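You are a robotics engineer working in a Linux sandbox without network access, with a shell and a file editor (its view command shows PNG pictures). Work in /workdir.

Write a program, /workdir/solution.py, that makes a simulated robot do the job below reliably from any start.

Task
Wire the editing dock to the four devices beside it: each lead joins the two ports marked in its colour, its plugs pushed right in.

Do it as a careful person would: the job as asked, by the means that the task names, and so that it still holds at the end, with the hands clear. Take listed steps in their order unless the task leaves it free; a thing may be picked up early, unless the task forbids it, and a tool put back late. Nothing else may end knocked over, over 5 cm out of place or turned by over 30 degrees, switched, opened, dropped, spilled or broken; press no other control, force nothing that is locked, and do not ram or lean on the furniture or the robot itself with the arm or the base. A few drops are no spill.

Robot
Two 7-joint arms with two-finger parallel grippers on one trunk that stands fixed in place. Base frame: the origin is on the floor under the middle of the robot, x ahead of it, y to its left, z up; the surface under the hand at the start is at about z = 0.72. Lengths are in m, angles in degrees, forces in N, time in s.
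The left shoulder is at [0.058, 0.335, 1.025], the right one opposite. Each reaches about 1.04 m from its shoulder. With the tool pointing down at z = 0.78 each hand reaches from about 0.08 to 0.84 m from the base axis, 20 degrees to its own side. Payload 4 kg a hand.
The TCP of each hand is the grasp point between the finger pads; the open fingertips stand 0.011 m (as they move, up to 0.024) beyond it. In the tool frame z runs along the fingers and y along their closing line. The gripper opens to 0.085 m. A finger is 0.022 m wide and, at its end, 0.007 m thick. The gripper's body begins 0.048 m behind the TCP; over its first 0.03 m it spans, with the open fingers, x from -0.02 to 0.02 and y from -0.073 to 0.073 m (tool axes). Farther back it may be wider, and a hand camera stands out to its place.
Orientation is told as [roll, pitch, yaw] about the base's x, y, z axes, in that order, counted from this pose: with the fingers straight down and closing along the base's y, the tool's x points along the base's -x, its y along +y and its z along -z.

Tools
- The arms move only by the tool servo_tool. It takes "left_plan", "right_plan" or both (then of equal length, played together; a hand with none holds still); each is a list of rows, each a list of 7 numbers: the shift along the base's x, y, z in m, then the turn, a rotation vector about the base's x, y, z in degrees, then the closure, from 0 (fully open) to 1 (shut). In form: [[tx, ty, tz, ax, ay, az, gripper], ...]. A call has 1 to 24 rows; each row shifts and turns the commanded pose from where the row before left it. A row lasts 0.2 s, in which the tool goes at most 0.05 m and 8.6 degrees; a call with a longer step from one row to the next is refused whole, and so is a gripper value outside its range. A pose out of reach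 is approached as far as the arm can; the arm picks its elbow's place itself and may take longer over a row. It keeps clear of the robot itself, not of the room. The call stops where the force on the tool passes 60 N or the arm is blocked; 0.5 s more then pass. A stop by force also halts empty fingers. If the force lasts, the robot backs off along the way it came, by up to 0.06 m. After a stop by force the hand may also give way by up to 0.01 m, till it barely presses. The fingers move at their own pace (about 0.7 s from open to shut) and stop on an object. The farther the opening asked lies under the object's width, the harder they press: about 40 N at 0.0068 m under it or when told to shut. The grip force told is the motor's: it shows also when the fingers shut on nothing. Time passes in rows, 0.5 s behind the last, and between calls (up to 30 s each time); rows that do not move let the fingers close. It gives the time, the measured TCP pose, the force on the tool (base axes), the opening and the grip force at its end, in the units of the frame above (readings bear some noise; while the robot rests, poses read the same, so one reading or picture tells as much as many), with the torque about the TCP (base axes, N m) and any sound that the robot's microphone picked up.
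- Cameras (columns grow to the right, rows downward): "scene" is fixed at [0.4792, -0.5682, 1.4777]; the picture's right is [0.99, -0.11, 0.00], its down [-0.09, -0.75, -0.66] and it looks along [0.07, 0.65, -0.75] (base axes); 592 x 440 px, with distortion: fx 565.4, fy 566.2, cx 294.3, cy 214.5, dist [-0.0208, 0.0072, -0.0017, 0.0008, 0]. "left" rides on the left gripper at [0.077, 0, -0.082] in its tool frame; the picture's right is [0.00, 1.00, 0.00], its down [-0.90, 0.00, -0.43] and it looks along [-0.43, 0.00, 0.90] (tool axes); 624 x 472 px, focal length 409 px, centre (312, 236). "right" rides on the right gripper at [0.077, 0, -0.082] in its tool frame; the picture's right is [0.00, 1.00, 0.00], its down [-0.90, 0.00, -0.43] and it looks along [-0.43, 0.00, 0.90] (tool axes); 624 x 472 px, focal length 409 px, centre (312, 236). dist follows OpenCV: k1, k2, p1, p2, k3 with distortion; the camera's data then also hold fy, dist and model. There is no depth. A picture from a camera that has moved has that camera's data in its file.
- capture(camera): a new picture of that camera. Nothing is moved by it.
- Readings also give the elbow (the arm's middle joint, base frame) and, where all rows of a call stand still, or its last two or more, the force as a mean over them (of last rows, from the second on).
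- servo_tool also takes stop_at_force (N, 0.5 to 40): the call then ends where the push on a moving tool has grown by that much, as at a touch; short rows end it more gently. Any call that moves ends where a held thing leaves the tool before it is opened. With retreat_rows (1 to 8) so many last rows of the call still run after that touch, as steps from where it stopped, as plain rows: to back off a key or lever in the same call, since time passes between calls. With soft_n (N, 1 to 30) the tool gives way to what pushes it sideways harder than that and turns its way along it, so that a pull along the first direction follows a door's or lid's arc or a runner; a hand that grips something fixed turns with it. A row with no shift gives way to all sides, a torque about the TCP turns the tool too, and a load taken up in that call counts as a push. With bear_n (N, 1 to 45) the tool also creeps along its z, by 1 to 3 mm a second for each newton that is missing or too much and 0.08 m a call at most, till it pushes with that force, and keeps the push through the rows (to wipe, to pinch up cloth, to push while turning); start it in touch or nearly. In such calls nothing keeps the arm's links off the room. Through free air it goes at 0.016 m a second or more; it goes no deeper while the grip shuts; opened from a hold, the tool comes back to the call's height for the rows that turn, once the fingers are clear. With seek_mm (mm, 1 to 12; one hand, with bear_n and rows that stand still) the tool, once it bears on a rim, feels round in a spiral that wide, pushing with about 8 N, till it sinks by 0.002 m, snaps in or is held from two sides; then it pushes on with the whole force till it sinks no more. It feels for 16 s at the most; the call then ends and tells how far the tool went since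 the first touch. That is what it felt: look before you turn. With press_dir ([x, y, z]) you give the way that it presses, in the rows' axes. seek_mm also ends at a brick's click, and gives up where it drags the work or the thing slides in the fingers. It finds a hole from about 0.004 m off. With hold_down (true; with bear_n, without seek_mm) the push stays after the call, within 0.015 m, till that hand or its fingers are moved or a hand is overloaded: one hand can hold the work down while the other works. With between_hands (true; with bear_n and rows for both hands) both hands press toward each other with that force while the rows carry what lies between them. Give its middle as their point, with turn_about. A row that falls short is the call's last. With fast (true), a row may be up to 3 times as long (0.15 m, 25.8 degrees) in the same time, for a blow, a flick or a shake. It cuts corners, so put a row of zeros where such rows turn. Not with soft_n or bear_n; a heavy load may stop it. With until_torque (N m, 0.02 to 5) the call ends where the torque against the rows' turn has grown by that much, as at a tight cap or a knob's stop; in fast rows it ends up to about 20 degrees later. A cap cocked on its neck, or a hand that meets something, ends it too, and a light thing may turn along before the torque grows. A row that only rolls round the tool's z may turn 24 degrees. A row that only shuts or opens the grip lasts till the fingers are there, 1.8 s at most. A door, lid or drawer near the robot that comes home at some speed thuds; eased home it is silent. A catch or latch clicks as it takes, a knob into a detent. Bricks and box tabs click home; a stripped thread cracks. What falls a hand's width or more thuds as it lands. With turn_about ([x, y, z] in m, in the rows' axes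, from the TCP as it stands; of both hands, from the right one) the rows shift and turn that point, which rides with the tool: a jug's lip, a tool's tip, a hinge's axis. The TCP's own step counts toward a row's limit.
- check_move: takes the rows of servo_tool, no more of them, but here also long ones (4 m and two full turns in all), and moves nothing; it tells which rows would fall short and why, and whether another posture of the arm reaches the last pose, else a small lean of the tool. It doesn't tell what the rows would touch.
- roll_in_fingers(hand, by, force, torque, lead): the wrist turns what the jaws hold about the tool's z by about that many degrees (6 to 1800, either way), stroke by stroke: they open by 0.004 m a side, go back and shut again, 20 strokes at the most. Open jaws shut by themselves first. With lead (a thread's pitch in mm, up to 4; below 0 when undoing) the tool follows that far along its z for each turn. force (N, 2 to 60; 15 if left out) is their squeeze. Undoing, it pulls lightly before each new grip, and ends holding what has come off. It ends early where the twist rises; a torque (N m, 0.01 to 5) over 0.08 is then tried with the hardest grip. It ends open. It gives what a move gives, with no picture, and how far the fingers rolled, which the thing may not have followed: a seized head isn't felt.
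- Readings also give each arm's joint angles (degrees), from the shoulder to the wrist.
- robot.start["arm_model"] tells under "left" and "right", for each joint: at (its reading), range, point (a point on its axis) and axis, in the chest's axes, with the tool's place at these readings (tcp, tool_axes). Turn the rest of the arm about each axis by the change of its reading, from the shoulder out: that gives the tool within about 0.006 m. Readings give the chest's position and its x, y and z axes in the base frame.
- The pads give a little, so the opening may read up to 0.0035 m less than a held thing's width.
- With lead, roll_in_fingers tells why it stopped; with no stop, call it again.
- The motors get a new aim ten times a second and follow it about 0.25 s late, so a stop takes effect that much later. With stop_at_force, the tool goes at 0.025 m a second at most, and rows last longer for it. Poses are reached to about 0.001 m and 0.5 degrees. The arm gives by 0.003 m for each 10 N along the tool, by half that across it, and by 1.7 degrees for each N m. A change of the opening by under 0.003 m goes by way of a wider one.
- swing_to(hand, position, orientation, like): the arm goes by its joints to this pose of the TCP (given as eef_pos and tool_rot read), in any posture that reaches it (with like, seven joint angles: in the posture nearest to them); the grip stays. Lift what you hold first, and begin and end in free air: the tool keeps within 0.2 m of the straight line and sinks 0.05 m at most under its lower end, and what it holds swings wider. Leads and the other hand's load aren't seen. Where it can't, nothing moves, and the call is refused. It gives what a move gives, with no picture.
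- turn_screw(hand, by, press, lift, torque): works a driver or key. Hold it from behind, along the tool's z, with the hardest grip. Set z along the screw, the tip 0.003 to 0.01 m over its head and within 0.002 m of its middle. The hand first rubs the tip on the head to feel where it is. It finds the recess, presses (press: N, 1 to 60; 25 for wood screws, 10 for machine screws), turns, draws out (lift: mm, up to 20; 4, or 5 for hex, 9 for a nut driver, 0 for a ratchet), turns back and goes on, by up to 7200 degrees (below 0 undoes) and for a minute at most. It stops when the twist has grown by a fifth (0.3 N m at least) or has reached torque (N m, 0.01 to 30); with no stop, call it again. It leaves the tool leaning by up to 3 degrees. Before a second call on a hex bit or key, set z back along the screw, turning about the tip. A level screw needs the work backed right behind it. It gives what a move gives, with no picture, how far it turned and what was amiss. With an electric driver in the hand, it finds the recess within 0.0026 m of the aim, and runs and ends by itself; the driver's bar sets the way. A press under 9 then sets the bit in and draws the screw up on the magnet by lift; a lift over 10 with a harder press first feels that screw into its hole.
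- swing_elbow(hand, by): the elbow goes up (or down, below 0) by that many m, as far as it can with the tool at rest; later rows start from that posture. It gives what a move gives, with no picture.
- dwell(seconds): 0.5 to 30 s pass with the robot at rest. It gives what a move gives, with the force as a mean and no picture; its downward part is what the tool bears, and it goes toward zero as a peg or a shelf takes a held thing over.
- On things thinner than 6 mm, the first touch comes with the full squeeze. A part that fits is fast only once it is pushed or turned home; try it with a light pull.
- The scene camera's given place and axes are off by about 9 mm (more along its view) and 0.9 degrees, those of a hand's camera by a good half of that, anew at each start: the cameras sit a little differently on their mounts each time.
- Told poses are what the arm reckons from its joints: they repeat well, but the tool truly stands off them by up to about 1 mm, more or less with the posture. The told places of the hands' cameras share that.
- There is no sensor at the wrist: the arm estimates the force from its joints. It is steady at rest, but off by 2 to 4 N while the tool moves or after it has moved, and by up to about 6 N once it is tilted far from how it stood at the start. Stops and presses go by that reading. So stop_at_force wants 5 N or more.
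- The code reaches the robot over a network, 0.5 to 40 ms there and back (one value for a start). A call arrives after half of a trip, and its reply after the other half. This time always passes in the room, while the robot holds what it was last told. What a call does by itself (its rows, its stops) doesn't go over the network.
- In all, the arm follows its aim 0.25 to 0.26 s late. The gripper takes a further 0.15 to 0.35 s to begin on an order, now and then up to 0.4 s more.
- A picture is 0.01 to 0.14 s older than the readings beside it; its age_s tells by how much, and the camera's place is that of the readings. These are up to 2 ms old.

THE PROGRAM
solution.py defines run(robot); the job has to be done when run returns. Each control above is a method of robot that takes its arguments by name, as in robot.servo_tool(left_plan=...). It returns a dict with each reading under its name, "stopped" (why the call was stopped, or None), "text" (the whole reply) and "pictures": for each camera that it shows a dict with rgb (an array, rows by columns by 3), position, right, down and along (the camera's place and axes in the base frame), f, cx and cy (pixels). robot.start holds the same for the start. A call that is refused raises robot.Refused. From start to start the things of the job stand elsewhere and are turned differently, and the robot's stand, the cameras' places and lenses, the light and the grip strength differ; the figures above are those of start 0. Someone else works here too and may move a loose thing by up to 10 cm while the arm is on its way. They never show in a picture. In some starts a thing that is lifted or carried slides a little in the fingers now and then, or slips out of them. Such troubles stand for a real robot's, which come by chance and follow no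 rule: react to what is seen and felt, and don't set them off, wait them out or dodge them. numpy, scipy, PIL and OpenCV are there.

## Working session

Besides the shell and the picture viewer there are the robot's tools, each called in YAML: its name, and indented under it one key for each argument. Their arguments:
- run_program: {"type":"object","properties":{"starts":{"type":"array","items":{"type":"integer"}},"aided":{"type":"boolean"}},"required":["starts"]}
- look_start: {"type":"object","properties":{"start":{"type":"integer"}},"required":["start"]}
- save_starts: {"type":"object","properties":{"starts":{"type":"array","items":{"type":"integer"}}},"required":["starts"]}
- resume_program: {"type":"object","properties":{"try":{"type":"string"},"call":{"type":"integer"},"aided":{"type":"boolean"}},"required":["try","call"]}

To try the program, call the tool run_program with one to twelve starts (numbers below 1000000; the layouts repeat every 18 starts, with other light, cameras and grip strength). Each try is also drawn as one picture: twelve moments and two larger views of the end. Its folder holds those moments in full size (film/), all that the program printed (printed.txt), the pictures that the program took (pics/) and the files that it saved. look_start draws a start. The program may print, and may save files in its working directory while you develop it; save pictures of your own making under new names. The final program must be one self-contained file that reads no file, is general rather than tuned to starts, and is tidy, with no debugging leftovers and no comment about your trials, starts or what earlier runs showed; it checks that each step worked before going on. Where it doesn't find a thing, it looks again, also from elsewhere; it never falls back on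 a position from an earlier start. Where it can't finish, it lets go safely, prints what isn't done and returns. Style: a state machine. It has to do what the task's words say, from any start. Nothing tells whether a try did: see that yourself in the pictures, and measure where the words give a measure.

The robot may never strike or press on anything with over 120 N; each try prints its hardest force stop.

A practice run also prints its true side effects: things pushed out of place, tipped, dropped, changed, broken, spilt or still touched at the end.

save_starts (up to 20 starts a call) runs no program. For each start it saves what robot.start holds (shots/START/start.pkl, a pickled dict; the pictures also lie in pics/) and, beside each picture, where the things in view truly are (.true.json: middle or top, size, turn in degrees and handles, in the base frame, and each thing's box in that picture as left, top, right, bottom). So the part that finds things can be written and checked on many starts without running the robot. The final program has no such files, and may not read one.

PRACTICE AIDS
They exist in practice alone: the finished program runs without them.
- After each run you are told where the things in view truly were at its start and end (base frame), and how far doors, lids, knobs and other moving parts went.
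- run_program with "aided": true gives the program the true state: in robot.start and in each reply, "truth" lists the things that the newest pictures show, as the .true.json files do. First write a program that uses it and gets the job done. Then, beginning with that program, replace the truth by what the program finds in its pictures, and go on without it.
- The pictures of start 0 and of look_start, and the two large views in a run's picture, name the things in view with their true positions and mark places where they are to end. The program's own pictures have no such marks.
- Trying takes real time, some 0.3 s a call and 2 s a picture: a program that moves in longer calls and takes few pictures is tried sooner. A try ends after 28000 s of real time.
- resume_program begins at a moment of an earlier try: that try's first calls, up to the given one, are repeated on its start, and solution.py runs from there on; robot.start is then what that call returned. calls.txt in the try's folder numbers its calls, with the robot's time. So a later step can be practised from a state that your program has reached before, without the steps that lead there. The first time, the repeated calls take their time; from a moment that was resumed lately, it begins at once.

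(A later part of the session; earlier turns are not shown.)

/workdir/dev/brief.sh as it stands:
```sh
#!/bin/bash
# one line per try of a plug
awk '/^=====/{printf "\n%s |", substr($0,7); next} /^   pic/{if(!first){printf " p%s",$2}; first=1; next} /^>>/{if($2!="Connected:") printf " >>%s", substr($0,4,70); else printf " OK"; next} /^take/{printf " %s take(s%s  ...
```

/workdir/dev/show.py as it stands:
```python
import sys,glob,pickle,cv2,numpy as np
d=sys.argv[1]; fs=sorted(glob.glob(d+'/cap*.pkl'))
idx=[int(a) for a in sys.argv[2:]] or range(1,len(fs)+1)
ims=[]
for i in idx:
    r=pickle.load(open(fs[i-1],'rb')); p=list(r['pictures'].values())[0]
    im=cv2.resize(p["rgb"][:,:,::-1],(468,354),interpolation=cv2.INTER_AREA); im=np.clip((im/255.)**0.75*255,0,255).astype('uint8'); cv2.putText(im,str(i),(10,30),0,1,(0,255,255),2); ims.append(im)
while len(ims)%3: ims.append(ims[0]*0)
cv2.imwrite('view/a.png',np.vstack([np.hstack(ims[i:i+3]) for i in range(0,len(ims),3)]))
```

```bash
cd /workdir; sed -i 's/set_down|recover/set_down|press_home|recover/' dev/brief.sh; dev/brief.sh runs/014_start22; grep "^take\|^carry\|^insert\|^release\|  call.*reach" runs/014_start22/log.txt | cut -c1-130 | awk '/^take/{printf "\n"}{sub(/ t=[0-9]+ c=[0-9]+/,""); printf "%s; ",$0}' | sed 's/  */ /g; s/slide.*roll -\?[0-9]*//' | cut -c1-260; python dev/show.py runs/014_start22 $(grep -A1 "^find_plug" runs/014_start22/log.txt | awk '/pic/{print $2}')
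```

```text
 p1
dock (white) try 1 | p16 left take(s0 a16 t15 r-10) OK
preview screen try 1 | p21 right take(s-0 a-16 t28 r10) OK
place aside try 1 | p26 right take(s12 a0 t15 r0)
picture server try 1 | p29 right take(s12 a0 t15 r0) OK
dock (yellow) try 1 | p35 left take(s12 a0 t15 r0) OK
backup unit try 1 | p40 left take(s0 a0 t15 r0) OK
dock (red) try 1 | p46 left take(s12 a-0 t15 r0) OK
dock (blue) try 1 | p51 right take(s12 a0 t15 r0) OK
card reader try 1 | p57 left take(s12 a0 t15 r0) OK inspect >>The plug of the backup unit is not right in.
backup unit try 2 | p68 left take(s-0 a0 t22 r0) OK inspect >>All four leads are connected.


take left  [ -49 -71 -141]; carry left w 0.0209 held [18.5 -0. -3.4] [ -0. -15.7 0.4] dev [-0.6 0.9 0.4] [-0.2 -0.1 0.1]; insert left w 0.0213 held [19.1 -0.2 -3.8] [ 0.2 -15.2 -0.2] [-63 -65 -76]; release left plug at [ 0.3 0.1 -0.1] [-0.2 -0.3 0.6] stretch 0
take right  [ -53 -83 -145]; carry right w 0.0209 held [16.8 -0. -8.8] [ 0. -29.6 0. ] dev [-1.3 0.7 -0.4] [ 0.1 0.1 -0. ]; insert right w 0.0213 held [ 18.4 -0.2 -10.1] [ -0.2 -27.8 -0.1] [ -61 -60 -105]; release right plug at [ 1.2 1.1 -0.5] [-0.1 1.7 -0.3] 
take right  [ -48 -81 -154]; 
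take right  [ -48 -79 -146]; carry right w 0.0152 held [17.2 0. -6.1] [ -0. -15.4 0. ] dev [-0.1 -0.2 0.2] [ 0.3 -0.1 -0.1]; insert right w 0.0152 held [17.6 0. -5.8] [ -0.2 -14.8 0.8] [-63 -58 -72]; release right plug at [ 0.4 -0. -0.6] [-0.1 -0.7 -0.3] stret
take left  [ -49 -79 -140]; carry left w 0.0152 held [16.5 0. -5.9] [ 0. -15.7 -0. ] dev [ 0.6 -0.2 0.5] [ 0.2 0.2 -0.3]; insert left w 0.0152 held [17. 0.1 -6.1] [ 0.1 -16.5 0.5] [-61 -67 -75]; release left plug at [ 0.3 0.4 -0.1] [ 0.3 -1.1 0.9] stretch 0.66
take left  [ -45 -76 -129]; carry left w 0.0141 held [17.5 -0. -3.6] [ -0. -16.4 -0.2] dev [ 0. -0. -0.4] [ 0.2 -0.1 0. ]; insert left w 0.0141 held [18.4 0. -3.7] [ -0.1 -16.1 0.1] [-61 -51 -52]; release left plug at [0.2 1.9 1. ] [-0.4 2.1 -0.1] stretch 0.56
take left  [-76 -65 10]; carry left w 0.0171 held [16.6 -0. -6.6] [ 0. -16.1 -0.1] dev [ 0.1 0.3 -0.6] [0.1 0. 0. ]; insert left w 0.0171 held [17.1 -0.2 -6.4] [ -0.4 -15.3 -0.2] [-59 -57 -72]; release left plug at [-0.4 0.3 -0.1] [0.2 0.2 0.9] stretch 0.608; 
take right  [ -56 -78 -152]; carry right w 0.0171 held [16.9 -0. -7.8] [ 0. -15.6 -0. ] dev [-0.3 0.3 0.5] [-0.3 -0.1 0.4]; insert right w 0.0167 held [17.7 -0.1 -7.5] [ 0.1 -14.6 -0.4] [-65 -75 -77]; release right plug at [ 1. 0. -0.6] [ 0.1 -0.6 -1.5] stretc
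take left  [-54 -60 -89]; carry left w 0.0141 held [17. 0. -5.8] [ -0. -15.6 2.9] dev [ 0. -0.3 -0. ] [ 0.1 -0.2 0. ]; insert left w 0.0141 held [16.8 0.4 -6. ] [ -0. -16.3 2.2] [-63 -53 -62]; release left plug at [ 0.9 -0. -0.2] [-0.3 0.2 3.7] stretch 0.580; 
take left  [-55 -55 -80]; carry left w 0.0141 held [16.2 0. -6.9] [ 0. -22.1 -0.4] dev [ 0.2 -0.2 -0.6] [-0.1 0.1 -0.1]; insert left w 0.0141 held [17. -0.4 -7.1] [ -0.3 -22.4 -0.4] [-59 -44 -63]; release left plug at [0.5 0.1 0.1] [-0.2 0.2 0.1] stretch 0.538
```

View /workdir/view/a.png

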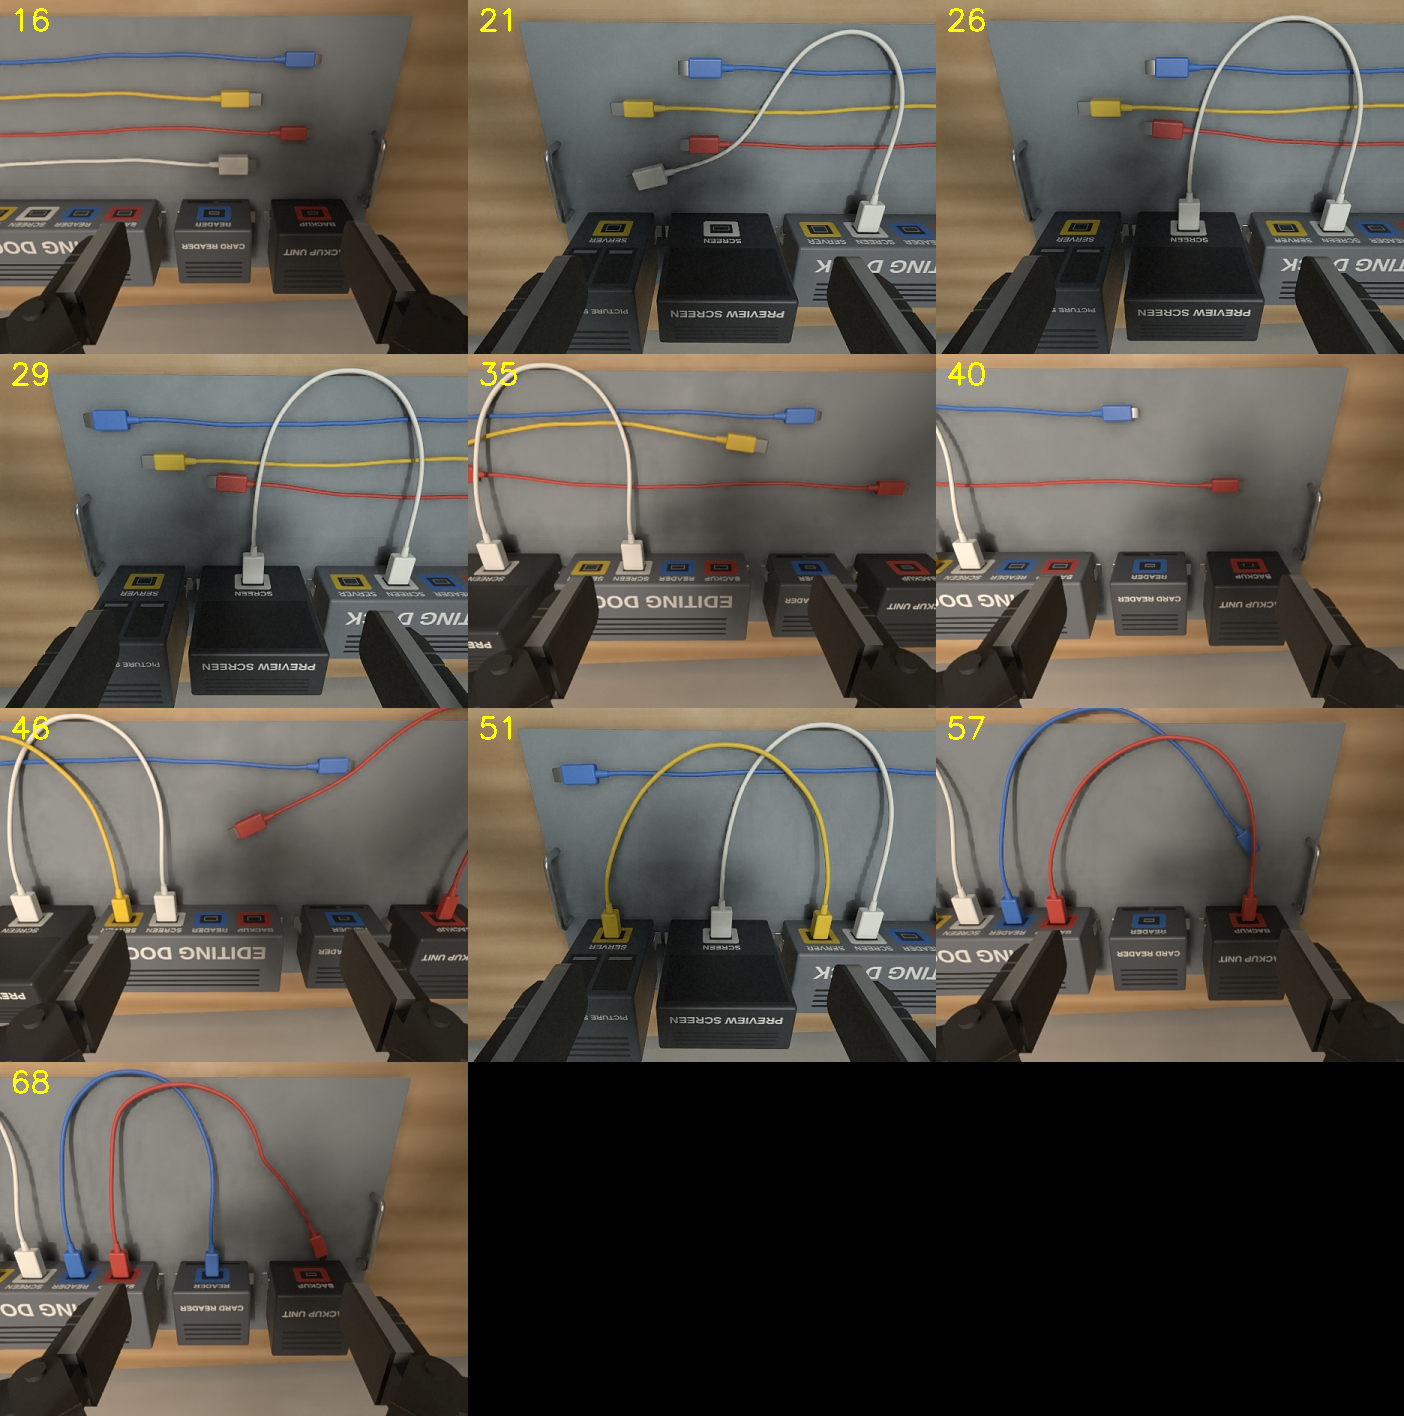

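```bash
cd /workdir && wc -l src/*.py && cat src/a_model.py && cat src/f_grasp.py && cat dev/build.sh dev/brief.sh
```

```text
   95 src/a_model.py
   98 src/b_view.py
  111 src/c_board.py
  190 src/d_plug.py
  157 src/e_arm.py
   67 src/f_grasp.py
  401 src/g_job.py
   88 src/z_dev.py
 1207 total
"""Wire the editing dock to its four devices, one plug at a time.

Frames (x forward, y left, z up):
  board  on the board's top, under the middle of the dock's face; x points into the ports
  plug   in the middle of the plug's shoulder; x points along its tip
  hand   between the ends of the shut fingers; z runs up them, the camera sits at -x
"""
from collections import namedtuple
from itertools import combinations, product

import cv2
import numpy as np
from scipy.ndimage import gaussian_filter1d, map_coordinates
from scipy.optimize import least_squares
from scipy.spatial.transform import Rotation

# ---------------------------------------------------------------- the equipment

Kind = namedtuple("Kind", "name length width height tip tip_width tip_height")
USB_A = Kind("USB-A", 0.030, 0.017, 0.010, 0.0095, 0.012, 0.0045)
USB_C = Kind("USB-C", 0.028, 0.014, 0.009, 0.0065, 0.0084, 0.003)
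HDMI = Kind("HDMI", 0.032, 0.021, 0.011, 0.009, 0.014, 0.005)
RJ45 = Kind("RJ45", 0.028, 0.015, 0.013, 0.013, 0.0117, 0.008)
RELIEF = 0.010
EDGE_RADIUS = 0.002

# y is the port's place along the board, look_at where along the board its plug is looked for first.
Port = namedtuple("Port", "name colour kind y look_at")
BACKUP = Port("backup unit", "red", USB_C, 0.275, 0.19)
READER = Port("card reader", "blue", USB_C, 0.168, 0.19)
DOCK_RED = Port("dock (red)", "red", USB_A, 0.0705, 0.05)
DOCK_BLUE = Port("dock (blue)", "blue", USB_A, 0.0235, -0.19)
DOCK_WHITE = Port("dock (white)", "white", HDMI, -0.0235, 0.19)
DOCK_YELLOW = Port("dock (yellow)", "yellow", RJ45, -0.0705, 0.05)
SCREEN = Port("preview screen", "white", HDMI, -0.1725, -0.19)
SERVER = Port("picture server", "yellow", RJ45, -0.283, -0.19)
PORTS = (BACKUP, READER, DOCK_RED, DOCK_BLUE, DOCK_WHITE, DOCK_YELLOW, SCREEN, SERVER)

# One lead is finished before the next, in an order that winds none round another. The blue lead's
# dock plug is drawn aside in time, so that the yellow lead's loop does not close over it.
ASIDE = Port("place aside", "blue", USB_A, -0.315, -0.19)
STEPS = (DOCK_WHITE, SCREEN, ASIDE, SERVER, DOCK_YELLOW, BACKUP, DOCK_RED, DOCK_BLUE, READER)
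PORT_HEIGHT = 0.032
RING_OUTER, RING_INNER = (0.036, 0.026), (0.023, 0.015)

# Devices and carrying handles in the board frame: (x from, x to, y from, y to, height).
OBSTACLES = np.array([
    (0.0, 0.09, 0.235, 0.315, 0.076),
    (0.0, 0.09, 0.130, 0.207, 0.063),
    (0.0, 0.10, -0.100, 0.100, 0.060),
    (0.0, 0.07, -0.235, -0.110, 0.125),
    (0.0, 0.10, -0.323, -0.243, 0.110),
    (-0.09, 0.01, 0.330, 0.340, 0.040),
    (-0.09, 0.01, -0.340, -0.330, 0.040),
])
BOARD_FRONT, BOARD_END = -0.189, 0.35
BOARD_HEIGHT = 0.731


# ---------------------------------------------------------------- geometry

def frame(position=(0, 0, 0), heading=0.0, pitch=0.0, roll=0.0):
    """A pose as a 4x4 matrix. Angles are in degrees, and pitch raises the nose."""
    pose = np.eye(4)
    pose[:3, :3] = Rotation.from_euler("ZYX", [heading, -pitch, roll], degrees=True).as_matrix()
    pose[:3, 3] = position
    return pose


def angles(pose):
    """Heading, pitch and roll of a pose."""
    return Rotation.from_matrix(pose[:3, :3]).as_euler("ZYX", degrees=True) * [1, -1, 1]


def nudge(vector):
    """The pose of a small shift and rotation vector (radians)."""
    pose = np.eye(4)
    pose[:3, :3] = Rotation.from_rotvec(vector[3:6]).as_matrix()
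    pose[:3, 3] = vector[:3]
    return pose


def apply(pose, points):
    return np.asarray(points) @ pose[:3, :3].T + pose[:3, 3]


def unit(vectors):
    return vectors / np.linalg.norm(vectors, axis=-1, keepdims=True)


def port_frame(port):
    return frame((0, port.y, PORT_HEIGHT))


inv = np.linalg.inv


# ---------------------------------------------------------------- planning a grasp and a way to the port

Grasp = namedtuple("Grasp", "landing beside final opening")
PAD_SETBACK = 0.018
TILT = 15
COLOURS = ("red", "blue", "yellow", "white")


def level(pose):
    """The pose's footprint on the board."""
    return frame((pose[0, 3], pose[1, 3], 0), angles(pose)[0])


def straddle(spot, opening, aside, tilt, roll):
    """The hand's pose beside a spot, with the lowest corner of its fingers just over the spot's height."""
    height = 0.0013 + 0.011 * abs(np.sin(np.radians(tilt))) + (opening / 2 + 0.007) * abs(np.sin(np.radians(roll)))
    return spot @ frame((0, aside, height), 0, tilt, roll)


def finger_prints(spot, opening):
    """Points that the two fingertips would come down on."""
    across = opening / 2 + np.linspace(0.001, 0.008, 5)
    return apply(spot, list(product(np.linspace(-0.013, 0.013, 14), np.r_[across, -across], [0])))


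def plan_grasp(plug, kind, reaches, crowded=False):
    """How to take a plug (board frame) by its flanks, or None.

    Among cables the fingers stay a cable's thickness over the board, and slide back along the plug to shove aside
    what lies across it. Close to a device they come down leaning away from it, and draw the plug aside as they
    straighten.
    """
    underside = apply(plug, (-0.025, 0, 0))[2] - kind.height / 2
    spot = level(plug) @ frame((-PAD_SETBACK, 0, max(0.003 * crowded, underside - 0.001)))
    opening = kind.width + 0.008
    points = gripper_points(opening)
    leans = [(0, 0)] + [(side * shift, -side * roll) for roll, shift, side in
                        product((5, 10, 14), (0.008, 0.016, 0.024, 0.032), (1, -1))]
    for tilts in ((TILT, 22, 28), (8, 1), (-8, -18)):
        for slide, (aside, roll), tilt in product((0.012 * crowded, 0), leans, tilts):
            poses = [straddle(spot @ frame((slide, 0, 0)), opening, 0, tilt, roll),
                     straddle(spot, opening, 0, tilt, roll), straddle(spot, opening, aside, tilt, 0)]
            way = [*poses[::-1], poses[0] @ frame((0, 0, 0.04))]
            if all(reaches(pose) and clearance(pose, points) > 0.003 for pose in way):
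                return Grasp(*poses, opening)
    return None


def way_to_port(plug, port, connected):
    """Poses (board frame) that lead a lifted plug to its port without winding its cable round a connected lead."""
    x, y = plug[:2, 3]
    side = np.sign(y - port.y)
    other_end = next(other for other in PORTS if other.colour == port.colour and other is not port)
    if port is BACKUP and other_end not in connected and connected:
        # Draw the lead's far plug through under the connected leads, then lay the slack outward.
        return [frame((x, y, 0.06), angles(plug)[0]), frame((-0.10, 0.43, 0.06), 90),
                frame((-0.20, 0.49, 0.06), 70), frame((-0.21, port.y + 0.06, 0.06), 25)]
    if abs(y - port.y) < 0.13 or abs(port.y) > 0.1:
        return []
    if not any(min(y, port.y) < other.y < max(y, port.y) for other in connected):
        return [frame((min(x, -0.13), y - 0.055 * side, 0.055), 45 * side)]
    # Go round the outside of the loops, which draws the cable out from under them.
    return [frame((min(x, -0.19), y - 0.03 * side, 0.05), 85 * side),
            frame((-0.26, (y + port.y) / 2, 0.05), 70 * side),
            frame((-0.23, port.y + 0.03 * side, 0.065), 25 * side)]
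#!/bin/bash
# build.sh final | build.sh [state.pkl|-] [stop step]
cd /workdir
if [ "$1" = final ]; then cat src/[a-y]_*.py > solution.py; else cat src/[a-z]_*.py > solution.py
  if [ -f "$1" ]; then echo "import base64; _RESUME=pickle.loads(base64.b64decode('$(base64 -w0 $1)'))" >> solution.py; fi
  if [ -n "$2" ]; then echo "_STOP=$2" >> solution.py; fi
fi
python -m py_compile solution.py; python -m pyflakes solution.py 2>/dev/null | grep -v redefinition
#!/bin/bash
# one line per try of a plug
awk '/^=====/{printf "\n%s |", substr($0,7); next} /^   pic/{if(!first){printf " p%s",$2}; first=1; next} /^>>/{if($2!="Connected:") printf " >>%s", substr($0,4,70); else printf " OK"; next} /^take/{printf " %s take(s%s a%s t%s r%s)", $2,$6,$8,$10,$12; next} /^(set_down|press_home|recover|rock_home|back_off|inspect|drag|pinch|push)/{printf " %s",$1} /^find_plug/{first=0}' $1/log.txt | cut -c1-${2:-230}; echo
```

```bash
cd /workdir && cat src/g_job.py
```

```text
# ---------------------------------------------------------------- the job

TRAVEL_HEIGHT = 0.145
MAX_TRIES = 8
# Distance (m), then heading, pitch and roll (degrees) of the hand.
CALIBRATION_VIEWS = ((0.34, 0, 20, 0), (0.25, 35, 20, 0), (0.27, 0, 3, 0), (0.25, -35, 20, 0),
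                     (0.24, 0, 35, 0), (0.23, 0, 22, 15), (0.23, 0, 22, -15))
# Changes to the aim for one try after another: height (m), pitch and roll (degrees).
AIM_CHANGES = ((0, 0, 0), (0.003, 3, 0), (-0.003, 0, 3))


class Wiring:
    """The state machine. Each state is a method that returns the next one."""

    def __init__(self, robot):
        self.robot = robot
        self.arms = [Arm(robot, "right"), Arm(robot, "left")]
        self.arm = None
        self.board = None
        self.done = set()
        self.tries = dict.fromkeys(STEPS, 0)
        self.searches = self.inspections = self.aims = 0
        self.port = self.plug = self.grasp = self.held = None

    def run(self):
        state = self.get_ready
        while state:
            try:
                state = state()
            except (Interrupted, self.robot.Refused) as trouble:
                print(f"{state.__name__}: {trouble}")
                state = self.recover if state not in (self.recover, self.finish) else None

    # ------------------------------------------------------------ helpers

    @property
    def connected(self):
        return self.done - {ASIDE}

    def withdraw(self):
        self.arm.rise(BOARD_HEIGHT + TRAVEL_HEIGHT)
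        self.arm.park()

    def use(self, arm):
        """Make this arm the working one, with the other out of its way."""
        if self.arm not in (arm, None):
            self.withdraw()
        self.arm = arm
        self.board[2, 3] = arm.board_height or BOARD_HEIGHT

    def reachable(self, pose):
        return any(arm.board_height and arm.reaches(self.board @ pose) for arm in self.arms)

    def choose_arm(self, *poses):
        """Use the arm that reaches these poses (board frame) best, but keep the present one if it does so easily."""
        def effort(arm):
            return max(arm.stretch(self.board @ pose) + (arm.sign * (self.board @ pose)[1, 3] < -ACROSS) for pose in poses)

        if effort(self.arm) > EASY:
            self.use(min((arm for arm in self.arms if arm.board_height), key=effort))

    def travel(self, pose, opening=WIDE_OPEN):
        """Take the empty hand over the devices to a pose (board frame), coming down along the fingers."""
        self.arm.rise(BOARD_HEIGHT + TRAVEL_HEIGHT)
        self.arm.closure = 1 - opening / WIDE_OPEN
        above = pose @ frame((0, 0, max(TRAVEL_HEIGHT - pose[2, 3], 0) / pose[2, 2]))
        self.arm.move(*(self.arm.nearest_reachable(self.board @ place) for place in (above, pose)))

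    def track_board(self, view):
        """Bring the board's pose up to date from a view. Returns whether the view showed enough of it."""
        board, _, rings = fit_board([view], self.board, 0.006)
        moved = np.linalg.norm(board[:2, 3] - self.board[:2, 3]) > 0.003
        if len(rings) < (2 if moved else 1):
            rough = spot_board(view, self.board[2, 3])
            board, _, rings = fit_board([view], self.board if rough is None else rough, 0.02)
            if len(rings) < 3:
                return False
        self.board = board
        return True

    def plan_of(self, view, height, centre, reach):
        return Plan(view, self.board, height, centre, reach, self.connected)

    def holds_plug(self):
        return abs(self.arm.opening - self.port.kind.width) < 0.0022

    def hand_for(self, plug):
        """The hand's pose in the base frame that puts the held plug at this pose (board frame)."""
        return self.board @ plug @ inv(self.held)

    def held_plug(self):
        """The held plug's pose in the board frame."""
        return inv(self.board) @ self.arm.pose @ self.held

    def plug_in_port(self, view, port):
        """The pose (board frame) of the plug that this view shows in a port, or None."""
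        fits = [fit_plug([view], self.board @ port_frame(port) @ frame((-gap, 0, 0)), port.colour, port.kind,
                         (0.003, 0.0005, 0.0003, 1, 1.5, 1.5)) for gap in (0.001, 0.007)]
        plug, seen = fits[fits[1][1] > fits[0][1] + 0.1]
        return inv(self.board) @ plug if seen > 0.45 else None

    # ------------------------------------------------------------ states: getting to know the place

    def get_ready(self):
        for arm in self.arms:
            arm.get_ready()
            arm.park()
        return self.find_board

    def find_board(self):
        """Look round with both hands until the port marks are in view."""
        self.searches += 1
        if self.arm:
            self.withdraw()
        if self.searches > 6:
            print("The dock was not found.")
            return self.finish
        for (reach, pitch), heading, arm in product(((0.36, 18), (0.26, 8)), (-15, 25, -40, 60), self.arms[::-1]):
            arm.closure = 0.0
            arm.move(frame(arm.shoulder, heading * arm.sign) @ frame((reach, 0, 0), 15 * arm.sign, pitch))
            board = spot_board(arm.look(), BOARD_HEIGHT)
            arm.park()
            if board is not None:
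                self.board = board
                return self.calibrate
        return self.find_board

    def calibrate(self):
        """Measure the board, and how each camera sits on its hand, from several sides."""
        for arm in self.arms:
            poses = [aim_camera((0, 0.06 * arm.sign, PORT_HEIGHT), *view) for view in CALIBRATION_VIEWS]
            first = self.board @ poses[0]
            if arm.board_height or arm.stretch(first) > FARTHEST + 0.02 or arm.sign * first[1, 3] < 0.08 - ACROSS:
                continue
            self.use(arm)
            self.travel(poses[0])
            views, biases = [], []
            for pose in poses:
                arm.move(arm.nearest_reachable(self.board @ pose))
                views.append(arm.look())
                biases.append(arm.bias + views[-1].told[:3, 3] - apply(arm.pose, CAMERA))
                if len(views) == 1 and (rough := spot_board(views[0], BOARD_HEIGHT)) is not None:
                    self.board = rough
            board, mount, rings = fit_board(views, self.board, 0.018, calibrate=True)
            if len(rings) < 15:
                return self.find_board
            self.board, arm.mount, arm.bias, arm.board_height = board, mount, np.mean(biases, 0), board[2, 3]
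        ready = [arm for arm in self.arms if arm.board_height]
        if not ready:
            return self.find_board
        self.use(self.arm if self.arm in ready else ready[0])
        return self.next_port

    # ------------------------------------------------------------ states: one plug

    def next_port(self):
        if SERVER in self.done or DOCK_BLUE in self.done or self.tries[ASIDE] > 2:
            self.done.add(ASIDE)
        waiting = [port for port in STEPS if port not in self.done and self.tries[port] < MAX_TRIES]
        if not waiting:
            return self.inspect
        self.port = min(waiting, key=lambda port: self.tries[port] // 5)
        self.tries[self.port] += 1
        if self.arm.wrist_flipped():
            self.withdraw()
            self.arm.get_ready()
        return self.find_plug

    def find_plug(self):
        """Look the board over for a free plug that fits the port."""
        port = self.port
        kinds = {other.kind for other in PORTS if other.colour == port.colour}
        places = sorted((port.look_at, -0.22, 0, 0.22), key=lambda y: abs(y - port.look_at))
        for x, y in [(-0.11, y) for y in places if not 0 < abs(y - port.look_at) < 0.1] + [(-0.19, y) for y in places[1:]]:
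            pose = frame((x, y, 0.20), 0, 2 if x > -0.15 else 5)
            self.choose_arm(pose)
            self.travel(pose)
            view = self.arm.look()
            if not self.track_board(view) and x > -0.15:
                return self.find_board
            found = []
            plan = self.plan_of(view, port.kind.height / 2, (-0.14, y), 0.24)
            for rough in spot_plugs(plan, port.colour, port.kind)[:4]:
                fits = {kind: fit_plug([view], rough, port.colour, kind, (0.003, 0.002, 0.001, 3, 3, 6)) for kind in kinds}
                plug, seen = fits[port.kind]
                if seen > 0.55 and seen >= max(other for _, other in fits.values()):
                    found.append(inv(self.board) @ plug)
            if found:
                self.plug = min(found, key=lambda plug: abs(plug[1, 3] - port.look_at))
                return self.approach
        print(f"No free plug was seen for the {port.name}.")
        return self.next_port

    def approach(self):
        """Hover over the plug, measure it from two places, and choose how the fingers come down."""
        port = self.port
        if port is ASIDE and self.plug[1, 3] < port.y + 0.015:
            self.done.add(port)
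            return self.next_port
        grasp = plan_grasp(self.plug, port.kind, self.reachable)
        if grasp is None:
            print(f"The plug for the {port.name} lies where the hand has no room.")
            return self.next_port
        self.choose_arm(grasp.final, port_frame(port) @ frame((-PAD_SETBACK, 0, 0), 0, TILT))
        arm, hover = self.arm, grasp.beside @ frame((0, 0, 0.06))
        beside = min((hover @ frame((0, side, 0.015)) for side in (-0.05, 0.05)),
                     key=lambda pose: -min(clearance(pose, gripper_points(grasp.opening)), 0.02) - arm.reaches(self.board @ pose))
        self.travel(beside, grasp.opening)
        arm.elbow_out()
        views = [arm.look()]
        arm.move(arm.nearest_reachable(self.board @ hover), step=0.025)
        views.append(arm.look())
        plug, seen = fit_plug(views, self.board @ self.plug, port.colour, port.kind, (0.004, 0.003, 0.002, 4, 5, 4))
        if seen < 0.45:
            return self.next_port
        self.plug = inv(self.board) @ plug
        plan = self.plan_of(views[1], 0.003, self.plug[:2, 3], 0.07)
        prints = finger_prints(plug @ frame((-PAD_SETBACK, 0, 0)), grasp.opening)
        crowded = any(plan.at(plan.mask(colour), prints).mean() > 0.03 for colour in COLOURS if colour != port.colour)
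        self.grasp = plan_grasp(self.plug, port.kind, lambda pose: arm.reaches(self.board @ pose), crowded)
        return self.take if self.grasp else self.next_port

    def take(self):
        arm = self.arm
        landing, beside, final = (self.board @ pose for pose in self.grasp[:3])
        arm.settle(landing @ frame((0, 0, 0.018)), step=0.02)
        arm.move(landing, beside, final, step=0.005, turn=2.5)
        arm.grip(0)
        if not self.holds_plug():
            print(f"The fingers missed the plug for the {self.port.name}.")
            return self.let_go
        held = inv(arm.pose) @ frame((final - beside)[:3, 3] * [1, 1, 0]) @ self.board @ self.plug
        self.held = frame(held[:3, 3] * [1, 0, 1], 0, angles(held)[1], angles(held)[2] / 2)
        self.aims = 0
        return self.put_aside if self.port is ASIDE else self.carry

    def put_aside(self):
        """Draw the plug along the board's front, out of the way."""
        self.lay(frame((np.clip(self.held_plug()[0, 3], -0.165, -0.15), self.port.y, 0), -90), 0.012)
        if self.holds_plug():
            self.done.add(self.port)
        return self.let_go

    def carry(self):
        arm = self.arm
        arm.move(arm.nearest_reachable(frame((0, 0, 0.035)) @ arm.pose, 10), step=0.015)
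        way = way_to_port(self.held_plug(), self.port, self.connected)
        arm.move(*(arm.nearest_reachable(self.hand_for(pose), 20) for pose in way), step=0.022, turn=6)
        return self.aim

    def aim(self):
        """Hold the plug in front of its port, and measure both the board and the plug in the fingers."""
        arm, port = self.arm, self.port
        before = self.hand_for(frame((-0.085, port.y, 0.048)))
        arm.move(arm.nearest_reachable(before, 15), step=0.02, turn=6)
        arm.elbow_out()
        view = arm.look()
        plug, seen = fit_plug([view], arm.pose @ self.held, port.colour, port.kind, (0.004, 0.0007, 0.0008, 3, 2.5, 1))
        held = inv(arm.pose) @ plug
        if not self.holds_plug():
            return self.let_go
        if seen < 0.3 or np.linalg.norm((held - self.held)[:3, 3]) > 0.006:
            print(f"The plug for the {port.name} has slid in the fingers.")
            return self.set_down
        if clearance(port_frame(port) @ inv(held), gripper_points(port.kind.width)) < 0.0015:
            return self.set_down
        self.held = held
        if not self.track_board(view):
            arm.move(arm.nearest_reachable(self.board @ frame((-0.09, 0.7 * port.y, 0.15), 0, 12)), step=0.025)
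            found = self.track_board(arm.look())
            arm.move(arm.nearest_reachable(self.hand_for(frame((-0.085, port.y, 0.048))), 15), step=0.025)
            if not found:
                return self.set_down
        return self.insert

    def insert(self):
        """Feel the plug into the port and push till it snaps home."""
        arm, port = self.arm, self.port
        height, pitch, roll = AIM_CHANGES[self.aims]
        self.aims += 1

        def poised(gap):
            # Pushing tips the hand forward, so the plug starts with its nose a little up.
            return self.hand_for(frame((-gap, port.y, PORT_HEIGHT + height), 0, 3 + pitch, roll) @ frame((-port.kind.tip, 0, 0)))

        arm.move(poised(0.02), step=0.02)
        arm.settle(poised(0.005))
        arm.heard = ""
        arm.play(np.zeros((3, 6)), bear_n=15, seek_mm=5, press_dir=self.board[:3, 0].tolist())
        if "snap" not in arm.heard and self.holds_plug() and self.held_plug()[0, 3] > 0.003 - port.kind.tip:
            self.rock_home()
        if not self.holds_plug():
            return self.let_go
        if "snap" in arm.heard:
            return self.release
        arm.move(frame(-0.025 * self.board[:3, 0]) @ arm.pose, step=0.005)
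        return self.aim if self.aims < len(AIM_CHANGES) else self.set_down

    def rock_home(self):
        """Push a plug that has entered its port harder, rocking it a little."""
        arm = self.arm
        inward, left = self.board[:3, 0], self.board[:3, 1]
        pivot = (arm.pose @ self.held)[:3, 3] - apply(arm.pose, (0, 0, FINGERTIP))
        turns = [-1.5 * left] * 2 + [1.5 * sign * inward for sign in (1, 1, -1, -1, -1, -1, 1, 1)] + [0 * left] * 3
        arm.play([np.r_[0, 0, 0, turn] for turn in turns], bear_n=18, press_dir=inward.tolist(), turn_about=pivot.tolist())

    def release(self):
        """Let the plug go and see that it sits right in."""
        arm, port = self.arm, self.port
        arm.grip(port.kind.width + 0.008)
        self.held = None
        arm.move(arm.pose @ frame((0, 0, 0.025)), step=0.01)
        arm.closure = 0.0
        arm.move(arm.pose @ frame((0, 0, 0.06)), step=0.02)
        view = arm.look()
        self.track_board(view)
        self.plug = self.plug_in_port(view, port)
        if self.plug is None:
            print(f"The plug did not stay in the {port.name}.")
        elif self.plug[0, 3] < -0.002 and self.tries[port] < MAX_TRIES:
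            return self.press_home
        else:
            print(f"Connected: {port.name}.")
            self.done.add(port)
        return self.next_port

    # ------------------------------------------------------------ states: trouble and the end

    def press_home(self):
        """Take hold of a plug that is only partly in its port, and push it right in."""
        arm, port = self.arm, self.port
        self.tries[port] += 1
        held = inv(frame((-PAD_SETBACK, 0, -0.002), 0, TILT))
        self.travel(self.plug @ inv(held) @ frame((0, 0, 0.04)), port.kind.width + 0.008)
        arm.settle(self.board @ self.plug @ inv(held))
        arm.grip(0)
        if not self.holds_plug():
            return self.let_go
        self.held = held
        self.rock_home()
        return self.release

    def lay(self, spot, lift):
        """Bring the held plug down on a spot of the board, from this height."""
        over, on = (self.hand_for(spot @ frame((0, 0, self.port.kind.height / 2 + height))) for height in (lift, 0.003))
        here = self.arm.pose
        here[2, 3] = max(here[2, 3], over[2, 3])
        self.arm.move(*(self.arm.nearest_reachable(pose, 15) for pose in (here, over, on)), step=0.015, turn=6)

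    def set_down(self):
        """Lay the held plug on the board to take it afresh."""
        plug = self.held_plug()
        self.lay(frame((np.clip(plug[0, 3], -0.12, -0.05), np.clip(plug[1, 3], -0.27, 0.27), 0), angles(plug)[0]), 0.03)
        return self.let_go

    def let_go(self):
        self.held = None
        self.arm.grip(min(self.arm.opening + 0.012, WIDE_OPEN))
        self.arm.rise(BOARD_HEIGHT + TRAVEL_HEIGHT)
        return self.next_port

    def recover(self):
        """After a move that was stopped: put down what is held, once, and start that plug afresh."""
        if self.port is None:
            return self.find_board
        if self.held is not None and self.holds_plug() and self.aims < 10:
            self.aims = 10
            return self.set_down
        return self.let_go

    def inspect(self):
        """Look at every connected plug once more; one that has come loose is connected again."""
        self.inspections += 1
        for group in (PORTS[:2], PORTS[2:6], PORTS[6:]):
            pose = aim_camera((-0.01, np.mean([port.y for port in group]), PORT_HEIGHT), 0.24, 0, 12, 0)
            self.choose_arm(pose)
            self.travel(pose)
            view = self.arm.look()
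            self.track_board(view)
            for port in self.done.intersection(group):
                self.port, self.plug = port, self.plug_in_port(view, port)
                if self.plug is None or self.plug[0, 3] < -0.0025:
                    print(f"The plug of the {port.name} is not right in.")
                    self.done.remove(port)
                    if self.plug is not None and self.tries[port] < MAX_TRIES:
                        return self.press_home
        retry = any(port not in self.done and self.tries[port] < MAX_TRIES for port in PORTS)
        return self.next_port if retry and self.inspections < 4 else self.finish

    def finish(self):
        if self.arm:
            self.withdraw()
        missing = [port.name for port in PORTS if port not in self.done]
        print("Not done: no plug in the " + ", ".join(missing) + "." if missing else "All four leads are connected.")
        return None


def run(robot):
    Wiring(robot).run()
```

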